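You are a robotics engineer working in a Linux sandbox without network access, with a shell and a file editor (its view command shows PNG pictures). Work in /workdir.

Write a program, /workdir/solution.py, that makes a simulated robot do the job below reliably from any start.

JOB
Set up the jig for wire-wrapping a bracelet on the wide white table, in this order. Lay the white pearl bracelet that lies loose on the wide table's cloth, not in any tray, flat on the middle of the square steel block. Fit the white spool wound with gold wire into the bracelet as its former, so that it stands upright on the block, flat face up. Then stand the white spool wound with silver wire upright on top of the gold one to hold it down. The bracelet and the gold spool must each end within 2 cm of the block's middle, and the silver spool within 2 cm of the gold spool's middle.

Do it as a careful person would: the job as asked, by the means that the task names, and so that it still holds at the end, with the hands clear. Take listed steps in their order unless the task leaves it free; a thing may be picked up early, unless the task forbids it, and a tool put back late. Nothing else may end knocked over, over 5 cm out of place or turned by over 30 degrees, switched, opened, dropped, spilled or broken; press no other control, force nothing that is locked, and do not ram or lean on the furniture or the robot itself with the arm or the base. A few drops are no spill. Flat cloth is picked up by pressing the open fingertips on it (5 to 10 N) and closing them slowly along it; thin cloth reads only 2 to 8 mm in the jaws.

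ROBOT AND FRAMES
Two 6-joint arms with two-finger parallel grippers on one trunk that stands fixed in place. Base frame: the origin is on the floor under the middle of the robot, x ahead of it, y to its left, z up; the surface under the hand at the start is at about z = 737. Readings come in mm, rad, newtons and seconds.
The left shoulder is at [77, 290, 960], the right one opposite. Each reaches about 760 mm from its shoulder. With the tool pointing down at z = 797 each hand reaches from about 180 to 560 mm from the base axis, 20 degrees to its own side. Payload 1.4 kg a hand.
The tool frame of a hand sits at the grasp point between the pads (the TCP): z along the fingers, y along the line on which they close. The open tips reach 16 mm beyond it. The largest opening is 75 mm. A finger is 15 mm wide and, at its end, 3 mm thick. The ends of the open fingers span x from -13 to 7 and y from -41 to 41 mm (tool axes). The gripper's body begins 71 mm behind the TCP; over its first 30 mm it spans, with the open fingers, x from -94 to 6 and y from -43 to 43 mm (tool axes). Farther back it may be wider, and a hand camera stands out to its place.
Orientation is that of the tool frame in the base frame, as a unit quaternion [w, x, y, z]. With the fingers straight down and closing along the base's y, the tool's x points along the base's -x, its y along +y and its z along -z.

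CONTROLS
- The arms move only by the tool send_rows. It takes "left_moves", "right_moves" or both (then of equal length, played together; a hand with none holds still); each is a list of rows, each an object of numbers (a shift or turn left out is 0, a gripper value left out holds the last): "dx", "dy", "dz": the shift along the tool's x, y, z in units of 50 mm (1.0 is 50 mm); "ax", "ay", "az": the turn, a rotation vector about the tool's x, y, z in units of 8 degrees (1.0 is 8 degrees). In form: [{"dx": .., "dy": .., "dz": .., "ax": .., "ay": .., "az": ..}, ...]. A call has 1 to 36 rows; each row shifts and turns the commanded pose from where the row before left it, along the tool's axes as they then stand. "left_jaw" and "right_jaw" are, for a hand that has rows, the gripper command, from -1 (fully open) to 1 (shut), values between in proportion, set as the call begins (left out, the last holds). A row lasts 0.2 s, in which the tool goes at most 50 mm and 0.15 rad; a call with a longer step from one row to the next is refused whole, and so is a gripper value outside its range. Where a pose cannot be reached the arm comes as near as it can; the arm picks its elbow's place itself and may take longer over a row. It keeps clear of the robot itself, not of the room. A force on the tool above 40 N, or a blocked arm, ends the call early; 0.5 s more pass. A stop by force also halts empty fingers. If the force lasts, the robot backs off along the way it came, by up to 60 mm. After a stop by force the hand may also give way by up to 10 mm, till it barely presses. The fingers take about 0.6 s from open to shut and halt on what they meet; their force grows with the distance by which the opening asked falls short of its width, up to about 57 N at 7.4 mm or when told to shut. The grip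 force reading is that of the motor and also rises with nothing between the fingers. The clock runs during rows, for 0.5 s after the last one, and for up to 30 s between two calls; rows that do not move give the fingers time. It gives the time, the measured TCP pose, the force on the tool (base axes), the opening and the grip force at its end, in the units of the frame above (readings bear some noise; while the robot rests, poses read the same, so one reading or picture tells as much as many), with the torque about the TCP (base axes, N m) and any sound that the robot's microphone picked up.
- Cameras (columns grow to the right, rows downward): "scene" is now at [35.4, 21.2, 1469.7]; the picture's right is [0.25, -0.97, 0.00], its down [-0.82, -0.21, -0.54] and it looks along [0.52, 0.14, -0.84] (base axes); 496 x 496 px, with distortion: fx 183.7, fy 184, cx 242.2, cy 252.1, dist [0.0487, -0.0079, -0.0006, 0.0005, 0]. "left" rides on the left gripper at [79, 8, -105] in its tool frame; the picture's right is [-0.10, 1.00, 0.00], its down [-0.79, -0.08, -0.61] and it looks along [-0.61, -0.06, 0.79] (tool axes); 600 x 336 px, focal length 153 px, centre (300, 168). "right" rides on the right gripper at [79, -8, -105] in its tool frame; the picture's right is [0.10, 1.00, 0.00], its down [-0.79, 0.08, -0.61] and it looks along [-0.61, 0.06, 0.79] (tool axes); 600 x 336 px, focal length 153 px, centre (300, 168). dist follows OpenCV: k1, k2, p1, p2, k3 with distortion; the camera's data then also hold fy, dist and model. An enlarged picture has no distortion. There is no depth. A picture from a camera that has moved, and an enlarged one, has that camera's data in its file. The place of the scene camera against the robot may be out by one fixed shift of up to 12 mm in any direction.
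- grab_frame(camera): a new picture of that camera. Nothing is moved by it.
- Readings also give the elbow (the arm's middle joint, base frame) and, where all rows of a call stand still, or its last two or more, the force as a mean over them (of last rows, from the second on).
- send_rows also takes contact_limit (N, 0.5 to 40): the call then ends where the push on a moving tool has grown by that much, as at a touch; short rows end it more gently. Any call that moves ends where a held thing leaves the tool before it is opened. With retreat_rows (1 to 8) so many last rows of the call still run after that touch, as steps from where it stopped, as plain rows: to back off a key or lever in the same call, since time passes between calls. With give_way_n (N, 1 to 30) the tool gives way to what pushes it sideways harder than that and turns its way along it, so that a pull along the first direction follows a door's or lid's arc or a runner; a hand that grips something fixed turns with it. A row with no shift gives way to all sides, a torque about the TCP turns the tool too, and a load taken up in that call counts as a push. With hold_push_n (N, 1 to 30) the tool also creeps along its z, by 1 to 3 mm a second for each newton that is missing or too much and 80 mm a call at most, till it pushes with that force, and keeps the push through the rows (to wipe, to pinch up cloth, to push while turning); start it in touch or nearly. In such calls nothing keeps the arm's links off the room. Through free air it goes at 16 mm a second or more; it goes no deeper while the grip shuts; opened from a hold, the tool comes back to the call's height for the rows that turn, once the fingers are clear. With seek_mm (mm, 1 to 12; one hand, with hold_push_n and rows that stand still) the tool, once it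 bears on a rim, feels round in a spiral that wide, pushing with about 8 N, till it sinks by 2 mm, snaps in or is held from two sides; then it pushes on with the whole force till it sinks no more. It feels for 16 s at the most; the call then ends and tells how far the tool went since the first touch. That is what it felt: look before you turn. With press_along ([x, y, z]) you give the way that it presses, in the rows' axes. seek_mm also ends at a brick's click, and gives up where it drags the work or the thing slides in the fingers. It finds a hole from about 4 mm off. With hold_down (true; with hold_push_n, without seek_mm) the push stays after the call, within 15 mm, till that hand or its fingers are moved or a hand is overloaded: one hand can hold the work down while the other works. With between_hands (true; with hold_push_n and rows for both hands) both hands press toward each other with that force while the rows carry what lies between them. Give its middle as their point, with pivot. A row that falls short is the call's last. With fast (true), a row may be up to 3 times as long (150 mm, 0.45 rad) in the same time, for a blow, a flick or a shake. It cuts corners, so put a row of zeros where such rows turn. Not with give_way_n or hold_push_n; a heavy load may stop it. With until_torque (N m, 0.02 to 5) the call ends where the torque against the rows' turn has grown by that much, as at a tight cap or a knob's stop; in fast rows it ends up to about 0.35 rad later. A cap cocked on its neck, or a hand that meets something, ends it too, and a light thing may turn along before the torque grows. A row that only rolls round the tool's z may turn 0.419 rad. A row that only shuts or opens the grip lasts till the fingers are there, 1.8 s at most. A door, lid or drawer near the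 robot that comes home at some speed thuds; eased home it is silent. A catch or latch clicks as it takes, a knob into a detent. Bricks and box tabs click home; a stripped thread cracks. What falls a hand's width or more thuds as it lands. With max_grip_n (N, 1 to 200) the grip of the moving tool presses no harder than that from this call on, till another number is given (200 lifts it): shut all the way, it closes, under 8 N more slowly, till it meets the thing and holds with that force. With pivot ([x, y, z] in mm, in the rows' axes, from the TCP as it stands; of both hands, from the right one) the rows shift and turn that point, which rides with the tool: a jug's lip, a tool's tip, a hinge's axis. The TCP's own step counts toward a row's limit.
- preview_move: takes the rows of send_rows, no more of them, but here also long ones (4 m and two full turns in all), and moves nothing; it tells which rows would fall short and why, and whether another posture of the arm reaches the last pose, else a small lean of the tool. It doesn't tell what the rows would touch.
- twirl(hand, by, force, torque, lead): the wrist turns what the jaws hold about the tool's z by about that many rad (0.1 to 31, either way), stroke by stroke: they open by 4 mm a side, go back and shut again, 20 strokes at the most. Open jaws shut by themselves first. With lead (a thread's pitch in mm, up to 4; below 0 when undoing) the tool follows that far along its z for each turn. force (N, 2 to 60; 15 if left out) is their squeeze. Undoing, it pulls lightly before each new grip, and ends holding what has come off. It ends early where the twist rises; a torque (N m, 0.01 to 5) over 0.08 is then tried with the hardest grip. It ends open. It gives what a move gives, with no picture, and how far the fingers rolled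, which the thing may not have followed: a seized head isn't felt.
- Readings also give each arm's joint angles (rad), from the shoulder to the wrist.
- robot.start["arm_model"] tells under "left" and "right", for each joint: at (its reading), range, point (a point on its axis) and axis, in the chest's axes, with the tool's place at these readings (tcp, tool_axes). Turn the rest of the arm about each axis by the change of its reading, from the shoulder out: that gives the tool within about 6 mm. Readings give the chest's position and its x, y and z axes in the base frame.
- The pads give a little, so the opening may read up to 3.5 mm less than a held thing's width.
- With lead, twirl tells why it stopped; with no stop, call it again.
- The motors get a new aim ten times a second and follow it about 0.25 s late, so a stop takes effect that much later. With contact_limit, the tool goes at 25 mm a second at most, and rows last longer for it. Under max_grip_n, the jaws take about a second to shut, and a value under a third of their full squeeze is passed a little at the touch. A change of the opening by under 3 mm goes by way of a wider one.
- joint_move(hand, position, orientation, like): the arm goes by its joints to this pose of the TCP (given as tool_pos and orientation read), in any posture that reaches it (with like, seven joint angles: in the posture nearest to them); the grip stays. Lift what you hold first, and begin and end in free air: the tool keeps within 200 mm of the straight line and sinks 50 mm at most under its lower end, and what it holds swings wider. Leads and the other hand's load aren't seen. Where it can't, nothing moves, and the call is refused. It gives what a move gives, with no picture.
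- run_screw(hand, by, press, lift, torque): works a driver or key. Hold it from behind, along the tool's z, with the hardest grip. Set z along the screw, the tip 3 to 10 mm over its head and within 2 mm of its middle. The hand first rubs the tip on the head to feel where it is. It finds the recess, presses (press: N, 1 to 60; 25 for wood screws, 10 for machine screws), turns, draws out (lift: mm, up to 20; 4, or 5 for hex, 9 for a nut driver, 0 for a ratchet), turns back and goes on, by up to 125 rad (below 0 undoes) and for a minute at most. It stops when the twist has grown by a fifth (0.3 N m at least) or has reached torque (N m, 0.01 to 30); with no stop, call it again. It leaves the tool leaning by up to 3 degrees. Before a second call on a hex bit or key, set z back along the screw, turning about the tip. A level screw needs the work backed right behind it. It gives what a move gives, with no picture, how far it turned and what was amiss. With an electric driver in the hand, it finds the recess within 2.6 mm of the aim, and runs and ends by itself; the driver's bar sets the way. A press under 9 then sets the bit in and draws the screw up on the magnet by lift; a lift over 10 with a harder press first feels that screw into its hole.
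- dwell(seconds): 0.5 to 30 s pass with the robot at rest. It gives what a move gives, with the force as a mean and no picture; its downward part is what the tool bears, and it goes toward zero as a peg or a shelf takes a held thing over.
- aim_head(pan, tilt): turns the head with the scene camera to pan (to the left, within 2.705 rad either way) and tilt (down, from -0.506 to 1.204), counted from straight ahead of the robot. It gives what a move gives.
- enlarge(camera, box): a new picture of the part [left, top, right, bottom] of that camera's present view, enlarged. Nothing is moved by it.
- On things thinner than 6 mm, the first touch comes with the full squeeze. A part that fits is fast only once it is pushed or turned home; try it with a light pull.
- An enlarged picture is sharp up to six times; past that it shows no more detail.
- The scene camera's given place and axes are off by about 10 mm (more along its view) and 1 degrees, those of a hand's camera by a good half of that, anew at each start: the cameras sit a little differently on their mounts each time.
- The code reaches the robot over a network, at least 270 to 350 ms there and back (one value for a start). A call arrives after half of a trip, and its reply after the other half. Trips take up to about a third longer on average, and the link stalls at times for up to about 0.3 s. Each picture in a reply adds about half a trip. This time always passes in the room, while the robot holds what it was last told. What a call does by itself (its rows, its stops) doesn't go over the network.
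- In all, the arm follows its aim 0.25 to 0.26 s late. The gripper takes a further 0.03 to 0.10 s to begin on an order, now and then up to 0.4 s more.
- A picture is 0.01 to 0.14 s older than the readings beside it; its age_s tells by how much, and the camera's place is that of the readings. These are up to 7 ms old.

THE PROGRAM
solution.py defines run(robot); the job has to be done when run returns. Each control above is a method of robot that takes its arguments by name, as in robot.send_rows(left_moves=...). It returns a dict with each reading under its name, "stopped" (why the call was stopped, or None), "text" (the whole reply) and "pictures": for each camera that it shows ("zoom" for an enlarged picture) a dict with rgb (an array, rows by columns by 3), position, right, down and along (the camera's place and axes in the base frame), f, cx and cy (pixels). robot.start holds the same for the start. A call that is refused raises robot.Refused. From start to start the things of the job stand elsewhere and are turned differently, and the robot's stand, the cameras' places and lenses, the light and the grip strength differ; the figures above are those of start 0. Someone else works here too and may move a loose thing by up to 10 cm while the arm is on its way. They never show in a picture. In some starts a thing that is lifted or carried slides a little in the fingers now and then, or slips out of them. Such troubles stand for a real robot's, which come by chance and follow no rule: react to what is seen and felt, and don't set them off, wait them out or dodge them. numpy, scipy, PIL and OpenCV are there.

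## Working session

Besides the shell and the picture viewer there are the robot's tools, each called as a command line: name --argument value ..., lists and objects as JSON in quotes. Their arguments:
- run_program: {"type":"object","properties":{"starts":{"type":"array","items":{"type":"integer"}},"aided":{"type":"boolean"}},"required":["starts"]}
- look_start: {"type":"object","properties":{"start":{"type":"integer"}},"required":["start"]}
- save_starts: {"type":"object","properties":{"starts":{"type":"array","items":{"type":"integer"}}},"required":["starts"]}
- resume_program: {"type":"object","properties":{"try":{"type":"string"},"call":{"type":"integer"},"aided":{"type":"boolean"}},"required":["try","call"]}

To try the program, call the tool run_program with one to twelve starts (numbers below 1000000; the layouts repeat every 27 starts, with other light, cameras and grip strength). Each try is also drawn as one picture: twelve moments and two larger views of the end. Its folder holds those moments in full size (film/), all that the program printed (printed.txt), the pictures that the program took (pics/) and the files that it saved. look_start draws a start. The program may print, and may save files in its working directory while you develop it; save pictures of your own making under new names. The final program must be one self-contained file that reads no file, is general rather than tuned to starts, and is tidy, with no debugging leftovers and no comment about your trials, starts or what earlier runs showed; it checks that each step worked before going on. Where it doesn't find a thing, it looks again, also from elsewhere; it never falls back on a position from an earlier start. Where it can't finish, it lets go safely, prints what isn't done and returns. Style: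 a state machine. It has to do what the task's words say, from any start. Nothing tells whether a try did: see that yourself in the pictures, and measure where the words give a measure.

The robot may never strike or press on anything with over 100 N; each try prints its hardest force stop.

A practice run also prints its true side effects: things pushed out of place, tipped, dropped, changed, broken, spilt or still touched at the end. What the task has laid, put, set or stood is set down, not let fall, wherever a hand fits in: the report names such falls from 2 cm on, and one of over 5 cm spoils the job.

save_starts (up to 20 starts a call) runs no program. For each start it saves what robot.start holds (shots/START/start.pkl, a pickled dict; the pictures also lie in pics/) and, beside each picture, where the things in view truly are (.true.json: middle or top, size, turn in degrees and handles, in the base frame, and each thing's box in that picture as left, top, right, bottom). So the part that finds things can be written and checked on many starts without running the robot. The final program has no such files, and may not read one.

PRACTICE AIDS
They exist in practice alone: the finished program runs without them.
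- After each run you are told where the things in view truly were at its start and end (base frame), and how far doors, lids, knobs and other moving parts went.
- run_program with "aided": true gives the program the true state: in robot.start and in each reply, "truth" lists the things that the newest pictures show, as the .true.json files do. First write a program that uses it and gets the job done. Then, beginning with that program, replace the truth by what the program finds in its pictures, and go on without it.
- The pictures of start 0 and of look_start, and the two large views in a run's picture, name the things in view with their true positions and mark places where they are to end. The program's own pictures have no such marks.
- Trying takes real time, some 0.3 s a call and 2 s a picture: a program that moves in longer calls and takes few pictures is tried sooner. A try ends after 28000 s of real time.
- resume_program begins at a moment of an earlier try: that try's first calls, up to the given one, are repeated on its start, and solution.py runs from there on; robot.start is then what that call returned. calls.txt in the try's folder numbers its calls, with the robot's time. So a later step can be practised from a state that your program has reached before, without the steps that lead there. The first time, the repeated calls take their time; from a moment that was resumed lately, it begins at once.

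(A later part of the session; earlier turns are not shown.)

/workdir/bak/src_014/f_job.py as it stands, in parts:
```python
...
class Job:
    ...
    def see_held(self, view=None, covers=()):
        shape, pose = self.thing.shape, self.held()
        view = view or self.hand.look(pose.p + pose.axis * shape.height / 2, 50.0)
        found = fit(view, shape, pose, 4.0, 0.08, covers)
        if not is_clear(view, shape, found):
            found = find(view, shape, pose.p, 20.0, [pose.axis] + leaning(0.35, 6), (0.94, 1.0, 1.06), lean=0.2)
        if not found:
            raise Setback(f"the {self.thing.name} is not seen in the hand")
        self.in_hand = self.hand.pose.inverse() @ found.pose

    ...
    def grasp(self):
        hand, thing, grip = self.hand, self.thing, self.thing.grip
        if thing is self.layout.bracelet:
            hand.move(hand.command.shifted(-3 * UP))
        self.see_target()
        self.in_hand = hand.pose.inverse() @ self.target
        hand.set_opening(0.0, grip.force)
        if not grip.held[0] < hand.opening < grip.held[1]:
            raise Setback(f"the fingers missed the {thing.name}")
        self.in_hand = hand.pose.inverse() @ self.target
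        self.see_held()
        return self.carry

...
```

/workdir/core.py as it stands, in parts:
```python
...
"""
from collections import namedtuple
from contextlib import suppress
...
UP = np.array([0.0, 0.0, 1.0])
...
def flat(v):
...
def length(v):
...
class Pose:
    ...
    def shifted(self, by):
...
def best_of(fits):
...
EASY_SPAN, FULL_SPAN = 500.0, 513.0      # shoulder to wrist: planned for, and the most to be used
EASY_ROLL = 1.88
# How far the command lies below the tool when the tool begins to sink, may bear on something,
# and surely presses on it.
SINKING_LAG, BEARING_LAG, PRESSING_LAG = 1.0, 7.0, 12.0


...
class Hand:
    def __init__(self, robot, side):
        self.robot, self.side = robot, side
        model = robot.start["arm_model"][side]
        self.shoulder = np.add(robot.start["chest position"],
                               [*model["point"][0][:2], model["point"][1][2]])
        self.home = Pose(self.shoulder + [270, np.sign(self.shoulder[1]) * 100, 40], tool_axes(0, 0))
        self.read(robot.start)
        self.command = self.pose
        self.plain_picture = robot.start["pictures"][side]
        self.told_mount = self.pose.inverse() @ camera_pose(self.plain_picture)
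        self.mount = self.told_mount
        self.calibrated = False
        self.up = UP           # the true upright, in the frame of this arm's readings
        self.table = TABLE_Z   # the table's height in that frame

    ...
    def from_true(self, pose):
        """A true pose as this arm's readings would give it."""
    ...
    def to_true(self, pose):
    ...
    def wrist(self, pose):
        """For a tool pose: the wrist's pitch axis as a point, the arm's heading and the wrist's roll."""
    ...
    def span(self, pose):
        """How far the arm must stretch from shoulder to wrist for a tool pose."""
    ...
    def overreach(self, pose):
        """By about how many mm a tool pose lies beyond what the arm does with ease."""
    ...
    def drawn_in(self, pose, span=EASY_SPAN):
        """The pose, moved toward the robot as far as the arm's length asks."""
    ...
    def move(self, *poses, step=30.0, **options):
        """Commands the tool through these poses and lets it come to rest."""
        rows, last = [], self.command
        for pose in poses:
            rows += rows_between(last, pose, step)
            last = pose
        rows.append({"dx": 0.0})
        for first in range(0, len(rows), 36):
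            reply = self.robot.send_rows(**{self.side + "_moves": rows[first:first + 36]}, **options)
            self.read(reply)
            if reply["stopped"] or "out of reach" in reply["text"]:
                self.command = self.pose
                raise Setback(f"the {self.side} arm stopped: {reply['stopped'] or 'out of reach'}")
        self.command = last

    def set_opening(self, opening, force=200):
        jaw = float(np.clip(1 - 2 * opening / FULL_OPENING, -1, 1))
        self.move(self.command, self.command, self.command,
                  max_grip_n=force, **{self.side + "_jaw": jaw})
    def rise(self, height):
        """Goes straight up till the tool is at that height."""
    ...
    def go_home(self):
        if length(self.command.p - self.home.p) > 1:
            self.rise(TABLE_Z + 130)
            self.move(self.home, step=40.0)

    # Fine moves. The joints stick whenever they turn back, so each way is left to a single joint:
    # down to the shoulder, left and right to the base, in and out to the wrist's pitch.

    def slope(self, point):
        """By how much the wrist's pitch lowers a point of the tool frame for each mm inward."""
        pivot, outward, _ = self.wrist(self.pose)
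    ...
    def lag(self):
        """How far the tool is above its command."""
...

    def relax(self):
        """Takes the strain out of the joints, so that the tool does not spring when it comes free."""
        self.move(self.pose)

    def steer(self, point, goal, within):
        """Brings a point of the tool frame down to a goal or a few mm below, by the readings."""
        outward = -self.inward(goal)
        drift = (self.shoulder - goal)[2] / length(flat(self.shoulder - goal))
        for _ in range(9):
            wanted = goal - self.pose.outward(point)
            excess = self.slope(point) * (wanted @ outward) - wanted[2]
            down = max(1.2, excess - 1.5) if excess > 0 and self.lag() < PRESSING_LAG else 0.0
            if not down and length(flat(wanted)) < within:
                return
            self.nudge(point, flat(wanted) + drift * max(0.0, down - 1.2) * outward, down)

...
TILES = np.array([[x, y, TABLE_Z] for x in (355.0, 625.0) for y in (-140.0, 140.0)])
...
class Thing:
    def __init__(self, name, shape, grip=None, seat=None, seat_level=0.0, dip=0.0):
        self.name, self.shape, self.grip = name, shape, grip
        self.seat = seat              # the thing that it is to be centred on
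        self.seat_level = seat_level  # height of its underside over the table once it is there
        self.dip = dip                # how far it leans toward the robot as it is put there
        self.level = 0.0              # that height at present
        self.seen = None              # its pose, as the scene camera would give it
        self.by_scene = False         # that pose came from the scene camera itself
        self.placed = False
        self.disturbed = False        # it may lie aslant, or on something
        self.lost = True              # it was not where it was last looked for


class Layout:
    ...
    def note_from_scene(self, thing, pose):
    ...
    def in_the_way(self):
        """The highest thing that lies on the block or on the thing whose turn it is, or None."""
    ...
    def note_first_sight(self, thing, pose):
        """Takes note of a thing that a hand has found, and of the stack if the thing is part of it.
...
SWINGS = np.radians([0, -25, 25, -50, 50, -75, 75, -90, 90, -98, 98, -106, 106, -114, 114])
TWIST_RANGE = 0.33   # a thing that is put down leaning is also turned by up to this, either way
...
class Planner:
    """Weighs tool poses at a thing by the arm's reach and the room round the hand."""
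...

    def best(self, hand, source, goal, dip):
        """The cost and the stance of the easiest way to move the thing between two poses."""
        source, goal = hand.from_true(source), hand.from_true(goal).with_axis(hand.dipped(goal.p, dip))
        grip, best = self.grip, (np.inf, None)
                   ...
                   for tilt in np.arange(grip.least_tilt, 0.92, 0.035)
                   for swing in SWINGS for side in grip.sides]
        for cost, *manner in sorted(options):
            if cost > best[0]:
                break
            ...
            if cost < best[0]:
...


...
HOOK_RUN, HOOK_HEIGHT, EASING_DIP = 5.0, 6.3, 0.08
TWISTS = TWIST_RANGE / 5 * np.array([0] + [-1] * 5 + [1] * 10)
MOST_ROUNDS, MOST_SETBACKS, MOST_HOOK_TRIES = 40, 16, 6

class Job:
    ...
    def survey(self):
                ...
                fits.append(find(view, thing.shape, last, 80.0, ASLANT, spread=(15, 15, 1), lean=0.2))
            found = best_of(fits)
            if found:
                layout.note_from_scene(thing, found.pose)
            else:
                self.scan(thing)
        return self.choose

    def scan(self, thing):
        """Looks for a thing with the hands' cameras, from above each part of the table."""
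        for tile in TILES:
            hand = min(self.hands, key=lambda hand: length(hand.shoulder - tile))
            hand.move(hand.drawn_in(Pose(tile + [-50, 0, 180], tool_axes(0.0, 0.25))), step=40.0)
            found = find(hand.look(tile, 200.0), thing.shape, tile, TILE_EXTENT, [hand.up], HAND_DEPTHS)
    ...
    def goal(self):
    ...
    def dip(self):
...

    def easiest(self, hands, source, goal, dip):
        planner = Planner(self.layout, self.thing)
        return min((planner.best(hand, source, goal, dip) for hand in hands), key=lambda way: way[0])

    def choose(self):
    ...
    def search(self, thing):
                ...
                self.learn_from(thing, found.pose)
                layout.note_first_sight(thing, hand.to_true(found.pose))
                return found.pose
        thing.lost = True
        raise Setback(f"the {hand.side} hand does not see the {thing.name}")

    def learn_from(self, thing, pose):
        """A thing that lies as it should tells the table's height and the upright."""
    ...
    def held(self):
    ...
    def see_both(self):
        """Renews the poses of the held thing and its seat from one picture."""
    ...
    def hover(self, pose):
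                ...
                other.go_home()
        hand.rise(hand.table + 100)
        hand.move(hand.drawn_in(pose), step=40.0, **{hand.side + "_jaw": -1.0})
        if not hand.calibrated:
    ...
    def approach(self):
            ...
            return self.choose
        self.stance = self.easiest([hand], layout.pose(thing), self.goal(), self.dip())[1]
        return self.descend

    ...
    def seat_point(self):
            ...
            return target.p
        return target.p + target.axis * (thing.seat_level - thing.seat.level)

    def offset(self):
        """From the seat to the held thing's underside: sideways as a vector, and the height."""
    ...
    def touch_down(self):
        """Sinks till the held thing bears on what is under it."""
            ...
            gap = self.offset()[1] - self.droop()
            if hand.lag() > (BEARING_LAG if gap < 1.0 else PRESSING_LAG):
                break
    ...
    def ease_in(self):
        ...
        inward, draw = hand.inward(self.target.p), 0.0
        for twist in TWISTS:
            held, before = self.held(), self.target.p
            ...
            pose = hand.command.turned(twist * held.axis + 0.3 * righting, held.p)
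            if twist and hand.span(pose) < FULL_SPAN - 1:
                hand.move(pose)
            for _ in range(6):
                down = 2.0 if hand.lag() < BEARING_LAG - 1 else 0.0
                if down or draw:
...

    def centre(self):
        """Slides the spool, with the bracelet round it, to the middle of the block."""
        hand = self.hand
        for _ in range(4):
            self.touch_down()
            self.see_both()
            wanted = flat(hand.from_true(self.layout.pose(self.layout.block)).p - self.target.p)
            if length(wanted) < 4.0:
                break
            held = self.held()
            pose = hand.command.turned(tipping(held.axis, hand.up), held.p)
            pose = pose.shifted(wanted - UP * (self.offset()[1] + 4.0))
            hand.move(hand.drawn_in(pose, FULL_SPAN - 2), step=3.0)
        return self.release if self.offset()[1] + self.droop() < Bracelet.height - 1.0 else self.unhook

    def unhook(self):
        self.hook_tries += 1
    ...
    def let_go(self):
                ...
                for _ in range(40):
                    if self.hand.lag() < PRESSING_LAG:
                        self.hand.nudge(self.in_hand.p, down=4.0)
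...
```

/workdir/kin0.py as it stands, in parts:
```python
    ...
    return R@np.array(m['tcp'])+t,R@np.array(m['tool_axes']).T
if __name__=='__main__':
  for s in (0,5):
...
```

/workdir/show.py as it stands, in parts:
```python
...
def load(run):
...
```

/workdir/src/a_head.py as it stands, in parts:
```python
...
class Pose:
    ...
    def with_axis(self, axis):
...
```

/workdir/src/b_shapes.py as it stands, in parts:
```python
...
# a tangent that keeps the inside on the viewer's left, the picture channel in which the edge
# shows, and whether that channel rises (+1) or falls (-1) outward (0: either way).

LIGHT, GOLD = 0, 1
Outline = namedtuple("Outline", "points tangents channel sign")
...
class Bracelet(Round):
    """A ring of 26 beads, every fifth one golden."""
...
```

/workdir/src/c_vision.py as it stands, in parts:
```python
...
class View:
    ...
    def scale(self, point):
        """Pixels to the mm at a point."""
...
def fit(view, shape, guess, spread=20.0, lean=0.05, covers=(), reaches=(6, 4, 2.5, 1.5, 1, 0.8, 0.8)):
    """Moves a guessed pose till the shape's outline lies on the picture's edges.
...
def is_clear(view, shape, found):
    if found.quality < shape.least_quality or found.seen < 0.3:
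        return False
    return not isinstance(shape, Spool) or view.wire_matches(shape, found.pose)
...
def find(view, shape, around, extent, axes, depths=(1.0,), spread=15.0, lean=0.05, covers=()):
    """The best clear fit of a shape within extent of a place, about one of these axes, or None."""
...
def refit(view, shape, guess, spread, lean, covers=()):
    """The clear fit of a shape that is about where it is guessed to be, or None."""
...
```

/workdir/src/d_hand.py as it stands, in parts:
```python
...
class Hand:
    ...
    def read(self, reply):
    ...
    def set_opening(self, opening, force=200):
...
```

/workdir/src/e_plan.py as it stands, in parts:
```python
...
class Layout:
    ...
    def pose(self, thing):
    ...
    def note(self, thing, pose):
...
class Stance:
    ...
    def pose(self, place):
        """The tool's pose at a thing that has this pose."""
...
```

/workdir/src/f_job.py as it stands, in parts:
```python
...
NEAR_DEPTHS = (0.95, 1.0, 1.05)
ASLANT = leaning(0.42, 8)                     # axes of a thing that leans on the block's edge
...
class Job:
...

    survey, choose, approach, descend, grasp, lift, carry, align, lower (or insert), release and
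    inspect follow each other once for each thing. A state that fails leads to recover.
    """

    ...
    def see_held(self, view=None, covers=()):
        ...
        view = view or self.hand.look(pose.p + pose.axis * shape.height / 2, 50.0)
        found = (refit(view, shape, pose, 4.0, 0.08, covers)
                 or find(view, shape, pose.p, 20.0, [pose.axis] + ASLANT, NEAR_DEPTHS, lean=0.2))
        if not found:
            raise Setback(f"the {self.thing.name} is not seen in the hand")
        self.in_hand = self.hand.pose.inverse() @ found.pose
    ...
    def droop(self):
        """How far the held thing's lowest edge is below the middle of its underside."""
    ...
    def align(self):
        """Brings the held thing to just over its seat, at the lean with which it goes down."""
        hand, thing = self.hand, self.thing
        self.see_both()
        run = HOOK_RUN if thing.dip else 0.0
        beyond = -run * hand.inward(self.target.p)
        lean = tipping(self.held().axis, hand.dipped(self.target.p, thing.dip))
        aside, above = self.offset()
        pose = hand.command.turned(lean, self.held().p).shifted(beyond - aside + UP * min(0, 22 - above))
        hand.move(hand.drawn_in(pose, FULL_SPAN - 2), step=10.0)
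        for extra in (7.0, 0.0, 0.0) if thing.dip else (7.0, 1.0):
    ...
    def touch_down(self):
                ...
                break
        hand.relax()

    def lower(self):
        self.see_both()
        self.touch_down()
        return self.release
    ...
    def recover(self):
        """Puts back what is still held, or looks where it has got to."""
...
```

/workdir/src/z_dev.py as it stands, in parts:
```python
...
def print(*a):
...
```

```bash
cd /workdir && cp -r src bak/src_021 && cat > ed1.py <<'EOF'
def sub(path, a, b, count=1):
    s=open(path).read()
    assert s.count(a)>=1, (path,a)
    assert count!=1 or s.count(a)==1, ('many',path,a)
    open(path,'w').write(s.replace(a,b))
if __name__=='__main__':
  B,C,D,E,F=['src/'+n for n in('b_shapes.py','c_vision.py','d_hand.py','e_plan.py','f_job.py')]
  sub(B,"""falls (-1) outward (0: either way).
""","""falls (-1) outward (0: either way).
# least_quality is what a fit needs in order to count, from afar and from close by.
""")
  sub(C,"""    if found.quality < shape.least_quality or found.seen < 0.3:
""","""    least = np.interp(view.scale(found.pose.p), (1.3, 2.0), shape.least_quality)
    if found.quality < least or found.seen < 0.3:
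""")
  sub(F,"""        found = (refit(view, shape, pose, 4.0, 0.08, covers)
                 or find(view, shape, pose.p, 20.0, [pose.axis] + ASLANT, NEAR_DEPTHS, lean=0.2))
        if not found:
""","""        found = fit(view, shape, pose, 4.0, 0.08, covers)
        if not is_clear(view, shape, found):
            found = find(view, shape, pose.p, 20.0, [pose.axis] + ASLANT, NEAR_DEPTHS, lean=0.2) or found
        if found.quality < min(shape.least_quality):
""")
EOF
python3 ed1.py; cat lags.py; python3 ins.py '021*' | cut -c1-900
```

```text
import sys,glob,re,numpy as np
for run in sorted(sum((glob.glob('runs/'+a) for a in sys.argv[1:]),[])):
    out=[];cur=None
    for l in open(run+'/trace.txt'):
        if l.startswith('=='):
            if cur and len(cur[2])>1: out.append(f"{cur[0]} {cur[1]}: "+' '.join(cur[2]))
            st=l.split()[1]; cur=[st[:4]+' '+l.split()[2][:4],'',[]] if st in('descend','align') else None
        m=re.match(r'\s+(\d+) mv (.) \S+ p \[(.*?)\] d \[(.*?)\] lag \[(.*?)\]',l)
        if m and cur:
            p,d,g=(np.array(x.split(),float) for x in m.groups()[2:])
            cur[1]=f'{m.group(2)}{p[0]:.0f},{p[1]:.0f}'
            if d[2]<-1.5: cur[2].append(f'{g[2]:.0f}')
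    print(run[5:]); print('  '+' | '.join(out[:14]))
## 021_start3
    !! descend: the gold spool is no longer where it was seen 
    !! carry: the left arm stopped: stopped in row 1 (left hand): the held thing left the tool; the commanded pose is now the measured
 HOOK@147 (5 10.0 8° d0 w-1 r6) (1 6.7 9° d2 w-0 r7) EASE_IN (1 6.7 9° d2 w3 r8) (2 4.6 10° d5 w2 r10) (2 4.4 10° d5 w1 r11) (2 4.2 9° d6 w1 r11) (1 3.7 7° d7 w0 r12) (1 3.9 6° d7 w0 r11) (0 1.6 2° d7 w3 r13) CENTRE (-0 0.0 -1° d10 w-0 r14) (-1 0.1 -1° d5 w-1 r15) (-1 0.2 -1° d1 w-1 r15)
     REL gold [-0.8 1.6 -2. ] 0.7 brace [4.5 -3.6 -2.1] 2.9 steel ok 183 Sp0.53 Br0.51 Bl0.58 
 HOOK@231 (5 7.4 9° d0 w-1 r14) (1 4.1 7° d5 w-1 r15) EASE_IN (2 2.7 6° d6 w-1 r15) CENTRE (0 2.7 6° d8 w-1 r15) (6 8.4 1° d8 w-1 r15) (11 9.2 0° d7 w-0 r15) UNHOOK
 HOOK@271 (7 13.8 9° d0 w-0 r15) (-1 8.3 7° d2 w0 r15) EASE_IN (0 7.3 7° d4 w1 r15) (-0 6.5 6° d4 w0 r12) (-0 5.8 5° d5 w1 r10) (0 5.4 5° d5 w2 r9) (0 5.2 5° d6 w1 r11) (-0 2.8 4° d9 w-1 r11) CENTRE (-0 2.1 3° d8 w1 r11) (9 -4.0 -0° d9 w0 r15) (10 -5.0 -0° d1 w-1 r15)
     REL gold [0. 2.6 -2.1] 0.2 brace [6.2 -3.1 2.1] 1.3 steel ok 307 Sp0.45 Br0.47 Bl0.55 
 HOOK@342 (5 12.8 9° d0 w0 r1) (-0 9.5 7° d1 w2 r0) EASE_IN (-0 9.5 7° d1 w2 r0) (1 8.8 6° d5 w1 r28) (0 8.4 6° d5 w1 r24) (1 8.3 5° d5 w2 r20) (0 4.3 4° d8 w1 r19) (1 2.6 4° d10 w2 r15) CENTRE (0 1.9 3° d9 w1 r15) (-1 0.3 -1° d2 w-1 r15)
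     REL gold [-0.8 1.7 -1.6] 0.3 brace [8.9 10. 2. ] 1.4 steel ok 372 Sp0.51 Br0.52 Bl0.56 
 HOOK@410 (6 12.9 9° d0 w-0 r26) (0 8.8 8° d1 w1 r26) EASE_IN (0 8.5 8° d2 w2 r26) (1 8.2 6° d3 w2 r22) (-0 8.3 6° d4 w0 r19) (-0 6.6 5° d5 w1 r15) (0 3.6 4° d6 w1 r12) CENTRE (0 2.6 4° d7 w0 r12) (-0 1.6 -0° d-14 w0 r15)
     REL gold [-0.1 1.4 -2.1] 0.6 brace [3. 1.7 1.9] 1.4 steel ok 436 Sp0.52 Br0.47 Bl0.60 
 HOOK@476 (8 10.1 9° d0 w0 r1) (6 7.2 8° d1 w7 r1) EASE_IN (6 7.2 9° d1 w7 r1) (0 7.9 5° d6 w0 r28) (1 8.0 5° d6 w0 r25) (0 5.1 4° d6 w1 r20) (-0 3.0 4° d8 w0 r17) CENTRE (0 2.4 4° d8 w0 r16) (12 8.2 1° d5 w0 r16) (22 8.1 -0° d3 w0 r17) (31 9.2 -2° d3 w0 r18) UNHOOK
 HOOK@515 (5 11.5 9° d0 w-4 r18) (-1 9.2 8° d0 w-2 r18) (-1 9.0 7° d1 w-1 r18) EASE_IN (-2 6.2 6° d4 w1 r16) (3 2.5 5° d7 w1 r15) CENTRE (3 2.6 6° d7 w0 r16) (10 -3.2 2° d3 w0 r15) (10 -2.7 1° d-3 w1 r16)
     REL gold [-0.8 2.4 -1.6] 0.6 brace [2.7 -3.5 1.7] 1.0 steel ok 549 Sp0.54 Br0.45 Bl0.56 
 HOOK@590 (4 13.1 9° d0 w-4 r19) (-0 9.3 7° d2 w-3 r19) EASE_IN (2 3.3 7° d6 w-1 r17) (1 3.1 6° d6 w-2 r15) CENTRE (1 3.0 6° d5 w-0 r15)
     REL gold [-1.8 0. -2. ] 0.4 brace [-8.1 9.3 2.3] 0.8 steel ok 607 Sp0.57 Br0.58 Bl0.59 
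    !! Not done: placing the silver spool. 
## 021_start5
 HOOK@112 (7 10.2 10° d0 w-1 r1) (0 6.8 8° d2 w2 r1) EASE_IN (1 6.7 8° d2 w3 r2) (0 6.8 7° d4 w2 r0) (0 6.7 6° d4 w2 r28) (0 7.0 5° d4 w3 r27) (1 6.6 5° d5 w3 r24) (2 6.3 6° d4 w3 r20) (1 6.2 5° d4 w4 r22) (0 6.2 4° d4 w5 r21) (1 5.7 5° d3 w7 r22) (-0 6.0 4° d3 w8 r22) (1 5.6 5° d3 w9 r22) (0 5.8 4° d3 w9 r22) (0 5.6 5° d3 w10 r22) (0 5.6 5° d4 w10 r21) (-0 6.0 4° d6 w8 r22) (0 6.0 4° d8 w6 r22) UNHOOK
 HOOK@178 (5 10.4 6° d0 w-0 r21) (-0 6.7 4° d3 w-1 r20) EASE_IN (0 3.5 4° d6 w2 r19) CENTRE (-0 3.7 4° d4 w1 r19) (2 2.3 1° d-17 w1 r16)
     REL gold [0. -0.8 -1.1] 0.9 brace [3.7 1.4 -0.8] 1.5 steel ok 198 Sp0.62 Br0.63 Bl0.64 
 HOOK@238 (4 9.7 8° d0 w-0 r14) (0 8.9 7° d2 w1 r14) EASE_IN (1 1.4 5° d9 w1 r15) CENTRE (0 0.8 2° d9 w0 r16) (1 -0.6 -0° d5 w-1 r15) (2 -0.7 0° d2 w0 r16)
     REL gold [-0.8 -1.4 -1.5] 0.1 brace [-5.4 3.3 -1.1] 1.2 steel ok 265 Sp0.58 Br0.56 Bl0.72 
    !! centre: the bracelet is no longer where it was seen 
 HOOK@293 (4 9.5 8° d0 w-4 r27) (1 8.5 7° d3 w-3 r27) EASE_IN (1 6.4 6° d7 w2 r27) (3 6.3 6° d7 w3 r24) (3 5.9 6° d8 w4 r21) (2 5.6 5° d8 w4 r19) (2 5.4 4° d8 w4 r18) (0 1.2 4° d12 w3 r15) CENTRE (1 0.8 3° d12 w1 r15) (35 2.1 1° d29 w0 r15)
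    !! inspect: the bracelet is not as it should be 
    !! survey: the bracelet is not to be found 
    !! survey: the bracelet is not to be found 
    !! survey: the bracelet is not to be found 
    !! survey: the bracelet is not to be found 
 HOOK@586 (5 8.6 8° d0 w-1 r24) (1 7.5 6° d5 w-2 r22) EASE_IN (2 4.7 6° d6 w4 r21) (2 4.7 6° d5 w5 r19) (2 4.8 6° d5 w6 r17) (0 1.2 3° d10 w4 r13) CENTRE (1 0.7 2° d10 w0 r13) (2 2.9 1° d-1 w0 r15)
     REL gold [-0.9 -1.1 -1.2] 0.3 brace [-3.2 -0.1 -2. ] 2.4 steel ok 616 Sp0.57 Br0.54 Bl0.65 
 HOOK@651 (5 8.8 8° d0 w-0 r18) (0 6.6 7° d4 w-1 r16) EASE_IN (0 2.4 5° d10 w2 r15) CENTRE (1 1.8 6° d9 w1 r15) (3 2.6 -1° d3 w-0 r15)
     REL gold [-0.4 -1.2 -2.1] 0.5 brace [-1.5 5.3 -0.3] 1.3 steel ok 672 Sp0.55 Br0.53 Bl0.76 
 HOOK@702 (5 9.2 9° d0 w-5 r4) (1 8.9 7° d5 w-5 r6) EASE_IN (2 6.5 7° d6 w3 r6) (2 6.6 6° d5 w3 r6) (2 6.7 6° d4 w5 r6) (2 6.8 5° d4 w5 r6) (1 6.9 5° d4 w5 r6) (1 8.0 5° d5 w5 r6) (1 7.9 4° d6 w4 r6) (1 7.7 4° d7 w3 r7) (1 7.4 4° d7 w3 r7) (1 7.0 4° d8 w3 r8) (1 6.1 4° d8 w2 r9) (1 0.8 4° d12 w2 r14) CENTRE (1 0.8 3° d12 w0 r14) (2 -0.9 0° d-3 w0 r15)
     REL gold [-0.3 -1.7 -1.5] 0.8 brace [-8. 1. 1.4] 0.9 steel ok 751 Sp0.59 Br0.57 Bl0.65 
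 HOOK@789 (5 8.5 9° d0 w-2 r18) (1 7.4 7° d4 w-2 r17) EASE_IN (1 0.2 1° d9 w2 r17) CENTRE (0 0.2 1° d9 w0 r17) (2 -0.7 -0° d-7 w0 r15)
     REL gold [-0.6 -1.9 -1.7] 0.2 brace [-0.6 -0.4 -0.6] 1.2 steel ok 811 Sp0.58 Br0.57 Bl0.77 
    !! Not done: placing the silver spool. 
```

```bash
cd /workdir && python3 lags.py '015*' '021*'; python3 tr.py 021_start5 100 135 | cut -c1-150
```

```text
015_start0
  desc brac r511,-64: 11 10 11 10 13 | alig brac r383,-94: 7 7 8 | desc gold l539,92: 8 5 5 9 10 5 | desc gold l494,40: 9 3 6 6 9 7 1 | alig gold l414,-78: 1 4 2 0 | alig gold l414,-80: 0 2 5 4 2 | desc silv r363,36: 10 5 5 8 7 | desc silv r359,30: 6 2 3 4 3 3 | alig silv r407,-79: 3 3
015_start3
  desc brac l424,-137: 10 6 8 6 3 6 7 6 9 9 | alig brac l567,-18: 5 7 4 6 1 | desc gold l560,112: 8 4 4 4 8 9 7 4 | alig gold l593,0: -14 -10 -0 -2 -4 | desc silv l413,1: 4 3 5 6 5 3 4 3 2 | alig silv l590,4: 1 -3 -4
015_start5
  desc brac l357,9: 6 3 6 6 5 3 5 | alig brac l498,66: -9 1 6 5 | desc gold l624,47: 9 5 10 7 5 -1 | alig gold l518,60: 0 0 4 2 | desc gold l510,62: 8 4 8 8 8 6 | alig gold l508,66: -6 -1 | alig gold l502,71: -8 2 2 | alig gold l494,72: 0 3 4 3 | desc gold l483,76: 6 3 4 4 6 5 4 | desc gold l476,51: 12 7 9 8 8 10 9 | desc brac l450,85: 12 6 10 8 9 9 9 | alig brac l498,63: -4 3 10 | desc gold l407,-41: 13 8 12 11 8 10 9 | alig gold l532,53: 6 7 2 2 3
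015_start6
  desc brac r383,-165: 9 4 4 5 4 6 | alig brac r541,-90: 7 5 8 8 | desc gold l624,118: 5 3 9 6 6 8 4 2 -1 | alig gold l562,-54: 3 1 -0 2 0 | alig gold l558,-54: 1 5 2 -0 | desc silv r434,141: 11 7 10 9 9 8 7 | alig silv r548,-58: -11 6 5
021_start3
  desc brac l423,-135: 10 4 10 6 4 7 8 7 6 | alig brac l562,-16: 3 -3 -1 0 | desc gold l392,106: 3 0 1 2 3 2 | desc gold l473,67: 11 5 7 8 8 8 9 7 | alig gold l590,2: 1 4 2 | desc gold l589,4: 7 12 8 3 2 7 5 8 | alig gold l584,6: 1 8 6 4 2 3 | alig gold l581,8: -6 5 3 | desc gold l590,7: 7 11 6 8 9 2 | alig gold l583,12: -2 7 | desc gold l579,14: 5 13 10 9 12 | alig gold l574,14: -9 5 5 | desc gold l586,6: 8 10 10 10 14 | alig gold l583,9: 6 7 5
021_start5
  desc brac l359,10: 7 5 4 5 3 6 | alig brac l494,66: 6 5 5 6 4 | desc gold l624,48: 8 7 9 7 7 8 7 | alig gold l513,63: -9 1 3 | desc gold l529,57: 4 2 -4 1 2 | alig gold l520,63: -11 2 1 | desc gold l519,60: 6 2 4 4 -1 4 6 4 | desc gold l518,60: 6 3 5 3 3 3 | desc brac l511,9: 4 -0 0 3 0 -4 -2 8 | desc gold l408,-43: 6 2 4 4 6 3 | alig gold l524,58: 1 1 1 -1 3 | desc gold l524,53: 4 4 2 4 0 -0 | alig gold l522,57: -10 -0 | desc gold l518,54: 6 3 7 6 5 4
100 mv l p [525. 54.7 810.6] d [1.6 0.5 0.5] lag [-0.9 2.5 2.] F [0.6, 0.2, 0.3] w 54.1 16.3
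101 mv l p [524.5 51.7 809.3] d [-0.5 -3. -1.3] lag [-0.8 0.6 1.9] F [-5.7, 4.0, 1.0] w 54.1 15.7
102 mv l p [524.1 53. 808.5] d [-0.4 1.3 -0.8] lag [-1.3 0. 2.6] F [-3.9, 1.6, 0.8] w 54.1 16.4
103 mv l p [523. 52.9 807.3] d [-1.1 -0.1 -1.2] lag [-2.8 -0.7 2.2] F [-6.0, 4.2, 1.2] w 54.1 16.4
104 mv l p [525.7 54. 808.3] d [2.7 1.1 1.] lag [-1.6 -0.3 3.4] F [2.4, -0.8, 0.3] w 54.0 16.5
105 mv l p [524.7 52.1 806.8] d [-1. -1.9 -1.5] lag [-1.5 -1.8 3.4] F [1.6, 0.0, 0.2] w 54.0 16.2
106 mv l p [525.2 54.1 806.4] d [0.5 2. -0.4] lag [-1.2 -1.2 3.3] F [-0.4, -0.4, -0.5] w 54.0 16.4
held [10.6 -0.1 21.7] lean [-4.5 -9.3] 107 Sp0.56/0.8
track ring [527. 54. 770.7] lean [-2.2 -1.3] 107 Sp0.56/0.8 Br0.53/0.6
G out 6.6 lat 1.4 h 12.3 lean 10.3 0.4 lag -0 1 3 ring 528.0 | T 7.7 1.6 12 tilt 11 0 rel 1 ry 74
108 mv l p [524. 55.5 805.] d [-1.7 1.5 -1.4] lag [-1.7 -1.7 2.9] F [1.2, -0.4, -0.1] w 54.0 15.6
109 mv l p [523.5 56.2 803.6] d [-0.5 0.7 -1.4] lag [-3.1 -1.5 1.1] F [-3.0, 0.5, 1.3] w 54.0 16.1
110 mv l p [523.9 56.6 803.9] d [0.4 0.4 0.3] lag [-4.1 -0.8 0.5] F [-2.2, 0.2, 0.1] w 54.0 15.6
111 mv l p [526.1 55.3 805.6] d [2.2 -1.3 1.7] lag [-2.9 -1.5 1.4] F [-1.2, -0.1, 0.0] w 54.0 16.6
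112 mv l p [525. 55.5 804.6] d [-1.1 0.2 -1.] lag [-2.8 -1.9 1.3] F [0.9, -0.7, 1.4] w 54.0 17.0
== hook gold
held [9.8 -0.5 22.7] lean [-4.4 -9.5] 113 Sp0.56/0.8
track ring [527.3 54. 770.7] lean [-2. -1.3] 113 Sp0.56/0.8 Br0.54/0.6
G out 6.7 lat -0.0 h 10.2 lean 10.5 0.5 lag -1 2 1 ring 528.2 | T 5.9 0.3 10 tilt 11 0 rel 1 ry 74
114 mv l p [520.2 59.2 800.5] d [-5.7 3.2 -3.8] lag [0.2 -2.3 2.7] F [-5.5, 1.0, 1.2] w 54.0 16.5
held [10.7 0.1 21.6] lean [-3.1 -8.] 115 Sp0.65/0.6
track ring [525.8 55.6 770.2] lean [-2. -1.3] 115 Sp0.65/0.6 Br0.58/0.6
G out 0.4 lat -0.3 h 6.8 lean 8.4 0.9 lag 2 2 2 ring 526.2 | T 0.5 -0.6 7 tilt 9 0 rel 1 ry 74
== ease_in gold
116 mv l p [520.2 59.4 800.5] d [-0.4 0.3 0.3] lag [1.1 -2.5 4.9] F [-2.1, 1.0, 0.6] w 54.0 16.4
117 mv l p [520.3 59.6 800.4] d [0.1 0.2 -0.1] lag [2.1 -2.8 6.9] F [-2.6, 0.9, 0.2] w 54.0 16.2
held [10.6 0. 21.7] lean [-3.4 -7.8] 118 Sp0.64/0.7
track ring [525.8 56. 769.9] lean [-2.1 -1.3] 118 Sp0.64/0.7 Br0.58/0.6
G out 0.6 lat -0.3 h 6.7 lean 8.4 0.7 lag 3 1 6 ring 525.9 | T 0.5 -0.6 7 tilt 9 0 rel 2 ry 74
119 mv l p [520.2 60.6 800.3] d [-0.4 1. 0.4] lag [1.3 -2. 6.6] F [-0.9, -1.1, -0.9] w 54.0 15.9
120 mv l p [519.2 60.5 800.4] d [-1. -0.1 0.1] lag [1. -2.4 7.1] F [-3.9, 1.3, 1.1] w 54.0 16.4
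held [10.7 0.1 21.6] lean [-2.4 -6.6] 121 Sp0.64/0.7
track ring [524.3 56.9 770.1] lean [-2.1 -1.3] 121 Sp0.64/0.7 Br0.60/0.6
G out 0.3 lat -0.3 h 6.8 lean 7.0 0.9 lag 2 2 7 ring 524.2 | T 0.7 0.3 7 tilt 8 0 rel 0 ry 72
122 mv l p [519.7 61.5 800.1] d [0.1 1.1 -0.2] lag [0.9 -1.6 6.7] F [-4.4, 0.9, 0.5] w 54.0 16.0
held [10.7 0.1 21.6] lean [-2.3 -6.1] 123 Sp0.63/0.7
track ring [524.8 57.8 769.8] lean [-2.1 -1.3] 123 Sp0.63/0.7 Br0.60/0.6
G out 0.4 lat -0.3 h 6.7 lean 6.4 0.8 lag 2 1 6 ring 524.2 | T 1.4 -0.2 7 tilt 7 0 rel 28 ry 70
124 mv l p [519.6 62. 800.2] d [-0.9 0.8 0.3] lag [0.4 -1.4 6.7] F [-4.8, 1.0, 0.7] w 54.0 16.2
125 mv l p [519.7 61.7 800.2] d [0.1 -0.3 0.] lag [1.1 -2. 7.] F [-4.4, 0.9, 2.0] w 54.0 15.7
held [10.7 0. 21.6] lean [-2. -5.] 126 Sp0.61/0.8
track ring [524.6 58. 769.8] lean [-2.2 -1.5] 126 Sp0.61/0.8 Br0.62/0.6
G out 0.5 lat -0.2 h 7.0 lean 5.0 0.5 lag 3 1 7 ring 524.0 | T -0.2 -0.5 7 tilt 6 0 rel 27 ry 68
127 mv l p [520.1 62.1 799.9] d [-0.7 0.8 -0.5] lag [1.2 -1.9 6.7] F [-5.7, 1.4, 1.3] w 54.0 16.2
128 mv l p [519.4 61.4 800.2] d [-0.7 -0.7 0.3] lag [1.1 -3. 7.4] F [-4.0, 1.5, -0.3] w 54.0 16.2
held [10.2 -0.3 22.3] lean [-2. -4.7] 129 Sp0.57/0.7
track ring [523.8 58.1 769.5] lean [-2.1 -1.4] 129 Sp0.57/0.7 Br0.60/0.6
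G out 0.8 lat 0.3 h 6.6 lean 5.1 0.3 lag 3 2 7 ring 523.2 | T 0.3 0.4 7 tilt 6 0 rel 24 ry 67
130 mv l p [520.2 62.6 800.] d [0.3 0.9 0.1] lag [1.5 -2. 7.1] F [-3.9, 1.4, 2.2] w 54.0 16.6
held [9.5 -0.4 23.1] lean [-2.4 -4.9] 131 Sp0.58/0.8
track ring [524.4 58. 769.5] lean [-2. -1.4] 131 Sp0.58/0.8 Br0.61/0.6
G out 2.1 lat 0.7 h 6.3 lean 5.5 0.1 lag 3 2 7 ring 523.8 | T 0.4 0.4 7 tilt 6 0 rel 20 ry 67
132 mv l p [519.2 61.4 799.8] d [-1.6 -0.3 -0.1] lag [0.8 -2.9 6.9] F [1.6, -0.4, 0.7] w 54.0 15.9
133 mv l p [519.8 62.8 799.7] d [0.6 1.4 -0.1] lag [2.1 -1.8 7.1] F [-4.9, 1.8, 1.2] w 54.0 16.2
held [9.9 -0.4 22.7] lean [-2.5 -4.2] 134 Sp0.56/0.8
track ring [524.6 58.5 769.8] lean [-2. -1.4] 134 Sp0.56/0.8 Br0.60/0.6
G out 0.9 lat 0.5 h 6.2 lean 4.9 -0.3 lag 4 1 7 ring 523.8 | T 0.2 0.5 6 tilt 5 0 rel 22 ry 69
135 mv l p [521.1 62.2 799.6] d [0.4 -0.2 -0.3] lag [3.7 -2. 7.] F [0.0, 0.2, 1.9] w 54.0 16.4
```

```bash
cd /workdir && cat > t_stop.py <<'EOF'
import pickle,glob,re
seen={}
for run in sorted(glob.glob('runs/*/log.pkl')):
    try: L=pickle.load(open(run,'rb'))
    except Exception as e: continue
    for e in L:
        if not isinstance(e,dict) or 'r' not in e: continue
        r=e['r']; t=r.get('text','')
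        if r.get('stopped') or 'reach' in t:
            key=re.sub(r'[\d.]+','#',str(r.get('stopped')))[:90]
            if key not in seen: print(run,e['n'],r.get('stopped'),'||',[l for l in t.split('\n') if not re.match(r'(left|right|chest|head|t:)',l)][:4])
            seen[key]=seen.get(key,0)+1
print(seen)
EOF
python3 t_stop.py
```

```text
Traceback (most recent call last):
  File "/workdir/t_stop.py", line 11, in <module>
    if key not in seen: print(run,e['n'],r.get('stopped'),'||',[l for l in t.split('\n') if not re.match(r'(left|right|chest|head|t:)',l)][:4])
                                  ~^^^^^
KeyError: 'n'
```

```bash
cd /workdir && sed -i "s/e\['n'\]/e.get('n')/" t_stop.py && python3 t_stop.py | cut -c1-700; grep -h -i "stopped\|reach" runs/*/calls.txt | sed 's/[0-9.]\+/#/g' | cut -c1-220 | sort | uniq -c | sort -rn | head
```

```text
runs/004_start1/log.pkl None None || []
runs/007_start3/log.pkl 28 stopped in row 11 (left hand): the held thing left the tool; the commanded pose is now the measured one || ['stopped in row 11 (left hand): the held thing left the tool; the commanded pose is now the measured one']
runs/015_start0/log.pkl 228 stopped in row 6 (right hand): the held thing left the tool; the commanded pose is now the measured one || ['stopped in row 6 (right hand): the held thing left the tool; the commanded pose is now the measured one']
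{'None': 5, 'stopped in row # (left hand): the held thing left the tool; the commanded pose is now the ': 9, 'stopped in row # (right hand): the held thing left the tool; the commanded pose is now the': 1}
```

```bash
cd /workdir && python3 - <<'EOF'
import pickle,glob,re
for run in sorted(glob.glob('runs/*/log.pkl')):
    try: L=pickle.load(open(run,'rb'))
    except Exception as e: continue
    for e in L:
        if isinstance(e,dict) and 'r' in e and 'reach' in e['r'].get('text',''):
            t=e['r']['text']; i=t.find('reach'); print(run,e.get('n'),e.get('call'),repr(t[max(0,i-150):i+350]))
EOF
```

```text
runs/004_start1/log.pkl None None 'th: 74.6\nleft_gripper_force: 0.0\nleft_joint angles: [0.452, 1.031, 0.0, 0.557, 1.541, 1.56, 0.45]\nleft_elbow: [283.3, 192.3, 1095.3]\nleft hand out of reach, approached as far as the arm can: row 10 (row 10: joint 4 at its end (1 is at the shoulder); short by 26.0 mm and 0.0 rad)\nright_tool_pos: [329.6, -404.0, 995.2]\nright_orientation: [-0.003, -0.001, 1.0, 0.001]\nright_force: [2.9, -1.4, 0.3]\nright_torque: [-0.05, -0.03, 0.03]\nright_grip_width: 74.6\nright_gripper_force: 0.1\nright_joint angles: '
runs/014_start3/log.pkl 35 send_rows ' 8.0\nleft_gripper_force: 38.9\nleft_joint angles: [0.539, 1.326, 0.0, 0.384, 0.967, 1.401, -0.382]\nleft_elbow: [297.6, 155.9, 1025.0]\nleft hand out of reach, approached as far as the arm can: row 2 (row 2: the arm is stretched; short by 4.0 mm and 0.0 rad)\nright_tool_pos: [328.9, -404.1, 1001.0]\nright_orientation: [0.004, 0.003, 1.0, -0.003]\nright_force: [-2.5, 0.9, -2.3]\nright_torque: [-0.04, -0.01, -0.03]\nright_grip_width: 74.9\nright_gripper_force: 0.0\nright_joint angles: [-0.319, 0.216, 0.0, 1'
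runs/015_start0/log.pkl 12 send_rows "1\nright_gripper_force: 0.0\nright_joint angles: [0.386, 0.894, 0.0, 1.091, 1.152, 1.511, 2.044]\nright_elbow: [267.5, -214.5, 1126.4]\nright hand out of reach, approached as far as the arm can: row 7 (row 7: joint 6 at its end (1 is at the shoulder); short by 1.0 mm and 0.105 rad)\nright joints allow a turn about the tool's z of: [0.0, -1.222]\nchest position: [-0.1, 0.1, 960.0]\nchest axes: [[1.0, 0.0, 0.0], [0.0, 1.0, 0.0], [0.0, 0.0, 1.0]]\nhead pan, tilt: [-0.002, 1.002]"
runs/015_start6/log.pkl 12 send_rows ".2\nright_gripper_force: 0.1\nright_joint angles: [0.293, 0.347, 0.0, 1.99, 0.782, 1.471, 2.044]\nright_elbow: [165.6, -264.7, 1206.3]\nright hand out of reach, approached as far as the arm can: row 4 (row 4: joint 6 at its end (1 is at the shoulder); short by 1.0 mm and 0.052 rad)\nright joints allow a turn about the tool's z of: [0.0, -4.189]\nchest position: [0.1, 0.1, 960.1]\nchest axes: [[1.0, 0.0, 0.0], [0.0, 1.0, 0.0], [0.0, 0.0, 1.0]]\nhead pan, tilt: [0.0, 1.0]"
runs/018_start3/log.pkl 35 send_rows ' 54.0\nleft_gripper_force: 16.4\nleft_joint angles: [0.553, 1.401, 0.0, 0.311, 0.969, 1.824, 0.408]\nleft_elbow: [299.4, 152.2, 1005.1]\nleft hand out of reach, approached as far as the arm can: row 2 (row 2: the arm is stretched; short by 2.0 mm and 0.087 rad)\nright_tool_pos: [329.3, -404.1, 1000.8]\nright_orientation: [0.002, 0.002, 1.0, -0.002]\nright_force: [1.0, 0.3, -0.6]\nright_torque: [0.0, 0.01, 0.0]\nright_grip_width: 74.9\nright_gripper_force: 0.0\nright_joint angles: [-0.319, 0.222, 0.0, 1.496'
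```

```bash
cd /workdir && cat > ed2.py <<'EOF'
from ed1 import sub
A,B,C,D,E,F=['src/'+n for n in('a_head.py','b_shapes.py','c_vision.py','d_hand.py','e_plan.py','f_job.py')]
sub(A,"from collections import namedtuple","from collections import deque, namedtuple")
sub(D,"""# How far the command lies below the tool when the tool begins to sink, may bear on something,
# and surely presses on it.
SINKING_LAG, BEARING_LAG, PRESSING_LAG = 1.0, 7.0, 12.0
""","""SINKING_LAG = 1.0                        # the tool sinks once its command lies this far below it
BEARING, PRESSING = 3.0, 10.0            # loads at which it may bear on something, and surely does
""")
sub(D,"""        self.command = self.pose
        self.plain_picture""","""        self.command, self.command_known = self.pose, True
        self.posture = list(robot.start[side + "_joint angles"])
        self.free_lags = deque(maxlen=3)
        self.plain_picture""")
sub(D,"""        rows, last = [], self.command
""","""        rows, last, height = [], self.command, self.pose.p[2]
""")
sub(D,"""                self.command = self.pose
                raise Setback""","""                self.command, self.command_known = self.pose, False
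                raise Setback""")
sub(D,"""        self.command = last

""","""        self.command = last
        if height - self.pose.p[2] > 1.5:
            self.free_lags.append(self.lag())

""")
sub(D,"""            self.move(self.home, step=40.0)
""","""            self.move(self.home, step=40.0)
        if not self.command_known:
            self.command_known = True
            x, y, z, w = map(float, Rotation.from_matrix(self.home.R).as_quat())
            self.read(self.robot.joint_move(hand=self.side, position=self.home.p.tolist(),
                                            orientation=[w, x, y, z], like=self.posture))
""")
sub(D,"""    def relax(self):""",'''    def load(self):
        """By how much the lag has grown over what it lately was while the tool sank freely."""
        return self.lag() - max([SINKING_LAG, *self.free_lags])

    def relax(self):''')
sub(D,"excess > 0 and self.lag() < PRESSING_LAG","excess > 0 and self.load() < PRESSING")

sub(E,"""        self.lost = True              # it was not where it was last looked for
""","""        self.lost = True              # it was not where it was last looked for
        self.misses = 0               # how often in a row a hand has looked for it in vain
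""")
sub(E,'''    def best(self, hand, source, goal, dip):''','''    def best(self, hand, source, goal, dip, swings):''')
sub(E,"for swing in SWINGS for side","for swing in swings for side")

sub(F,"""TWISTS = TWIST_RANGE / 5 * np.array([0] + [-1] * 5 + [1] * 10)
""","""TWISTS = TWIST_RANGE / 5 * np.array([0] + [-1] * 5 + [1] * 10 + [-1] * 5)
# That draws the bracelet toward the robot, so it is laid a little beyond the block's middle, and
# slid back with the spool if it ends farther from there than this.
HOOK_ALLOWANCE, MOST_STRAY = np.array([5.0, 0.0, 0.0]), 10.0
""")
sub(F,"""            found = best_of(fits)
            if found:
                layout.note_from_scene(thing, found.pose)
            else:
                self.scan(thing)
""","""            found = best_of(fits)
            if found and thing.misses < 2:
                layout.note_from_scene(thing, found.pose)
            elif not thing.seen or layout.in_the_way() in (None, thing):
                self.scan(thing)
""")
sub(F,'''part of the table."""
        for tile in TILES:
''','''part of the table."""
        thing.misses = 0
        for tile in TILES:
''')
sub(F,"""    def easiest(self, hands, source, goal, dip):
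        planner = Planner(self.layout, self.thing)
        return min((planner.best(hand, source, goal, dip) for hand in hands), key=lambda way: way[0])
""","""    def easiest(self, hands, source, goal, dip, swings=SWINGS):
        planner = Planner(self.layout, self.thing)
        return min((planner.best(hand, source, goal, dip, swings) for hand in hands), key=lambda way: way[0])
""")
sub(F,"""                layout.note_first_sight(thing, hand.to_true(found.pose))
                return found.pose
        thing.lost = True
""","""                layout.note_first_sight(thing, hand.to_true(found.pose))
                thing.misses = 0
                return found.pose
        thing.lost = True
        thing.misses += 1
""")
sub(F,"""        hand.rise(hand.table + 100)
        hand.move(hand.drawn_in(pose), step=40.0""","""        if abs(hand.wrist(pose)[2] - hand.wrist(hand.pose)[2]) > 2.4:
            hand.go_home()
        hand.rise(hand.table + 100)
        hand.move(hand.drawn_in(pose), step=40.0""")
sub(F,"""        self.stance = self.easiest([hand], layout.pose(thing), self.goal(), self.dip())[1]
""","""        swings = SWINGS[np.abs(SWINGS - self.stance.swing) < 0.5]
        self.stance = self.easiest([hand], layout.pose(thing), self.goal(), self.dip(), swings)[1]
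""")
sub(F,"""        return target.p + target.axis * (thing.seat_level - thing.seat.level)
""","""        if thing is self.layout.bracelet:
            target = target.shifted(HOOK_ALLOWANCE)
        return target.p + target.axis * (thing.seat_level - thing.seat.level)
""")
sub(F,"hand.lag() > (BEARING_LAG if gap < 1.0 else PRESSING_LAG)","hand.load() > (BEARING if gap < 1.0 else PRESSING)")
sub(F,"self.hand.lag() < PRESSING_LAG","self.hand.load() < PRESSING")
sub(F,"for twist in TWISTS:","for count, twist in enumerate(TWISTS):")
sub(F,"if twist and hand.span(pose) < FULL_SPAN - 1:","if twist and hand.overreach(pose) < FULL_SPAN - EASY_SPAN - 1:")
sub(F,"hand.lag() < BEARING_LAG - 1 else","hand.load() < BEARING - 1.5 + 0.2 * count else")
s=open(F).read()
i=s.index("    def centre(self):"); j=s.index("    def unhook(self):")
s=s[:i]+'''    def centre(self):
        """Sets the spool down in the bracelet, and slides the two to the block's middle if need be."""
        hand, layout = self.hand, self.layout
        for slides_left in (2, 1, 0):
            self.touch_down()
            self.see_both()
            if self.offset()[1] > 4.0 or length(self.offset()[0]) > 4.0:
                return self.unhook
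            wanted = flat(hand.from_true(layout.pose(layout.block)).p - self.target.p)
            if length(wanted) < MOST_STRAY or not slides_left:
                return self.release
            before = self.held().p
            hand.move(hand.drawn_in(hand.command.shifted(wanted - UP * BEARING), FULL_SPAN - 2), step=3.0)
            self.target = self.target.shifted(flat(self.held().p - before))

'''+s[j:]
open(F,'w').write(s)
EOF
python3 ed2.py && ./build.sh && python3 -c "import core" && grep -n "_LAG" core.py
```

```text
539:SINKING_LAG = 1.0                        # the tool sinks once its command lies this far below it
690:            down += max(0.0, SINKING_LAG - self.lag())
701:        return self.lag() - max([SINKING_LAG, *self.free_lags])
```

```bash
cd /workdir && cat > ed3.py <<'EOF'
from ed1 import sub
A,B,C,D,E,F=['src/'+n for n in('a_head.py','b_shapes.py','c_vision.py','d_hand.py','e_plan.py','f_job.py')]
sub(F,"[0] + [-1] * 5 + [1] * 10 + [-1] * 5","[0] + [-1] * 6 + [1] * 12 + [-1] * 6")
sub(F,"""                break
        hand.relax()

    def lower""","""                break

    def lower""")
sub(F,"""        hand, thing = self.hand, self.thing
        self.layout.note(thing, hand.to_true(self.held().with_axis(hand.up)))
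        hand.set_opening(thing.grip.opening)
""","""        hand, thing = self.hand, self.thing
        hand.relax()
        self.layout.note(thing, hand.to_true(self.held().with_axis(hand.up)))
        hand.set_opening(thing.grip.opening)
""")
sub(F,"""            if self.offset()[1] > 4.0 or length(self.offset()[0]) > 4.0:
""","""            aside, above = self.offset()
            if above + max(self.droop(), 3.0) > Bracelet.height - 1.0 or length(aside) > 5.0:
""")
sub(F,"hand.command.shifted(wanted - UP * BEARING)","hand.command.shifted(wanted)")
sub(F,"""    survey, choose, approach, descend, grasp, lift, carry, align, lower (or insert), release and
    inspect follow each other once for each thing. A state that fails leads to recover.
""","""    survey, choose, approach, descend, grasp, lift, carry, align, lower, release and inspect follow
    each other once for each thing. For the gold spool, hook, ease_in and centre take the place of
    lower. A state that fails leads to recover.
""")
EOF
python3 ed3.py && ./build.sh && python3 -c "import core" && cp -r src bak/src_022
```

```text
(no output)
```

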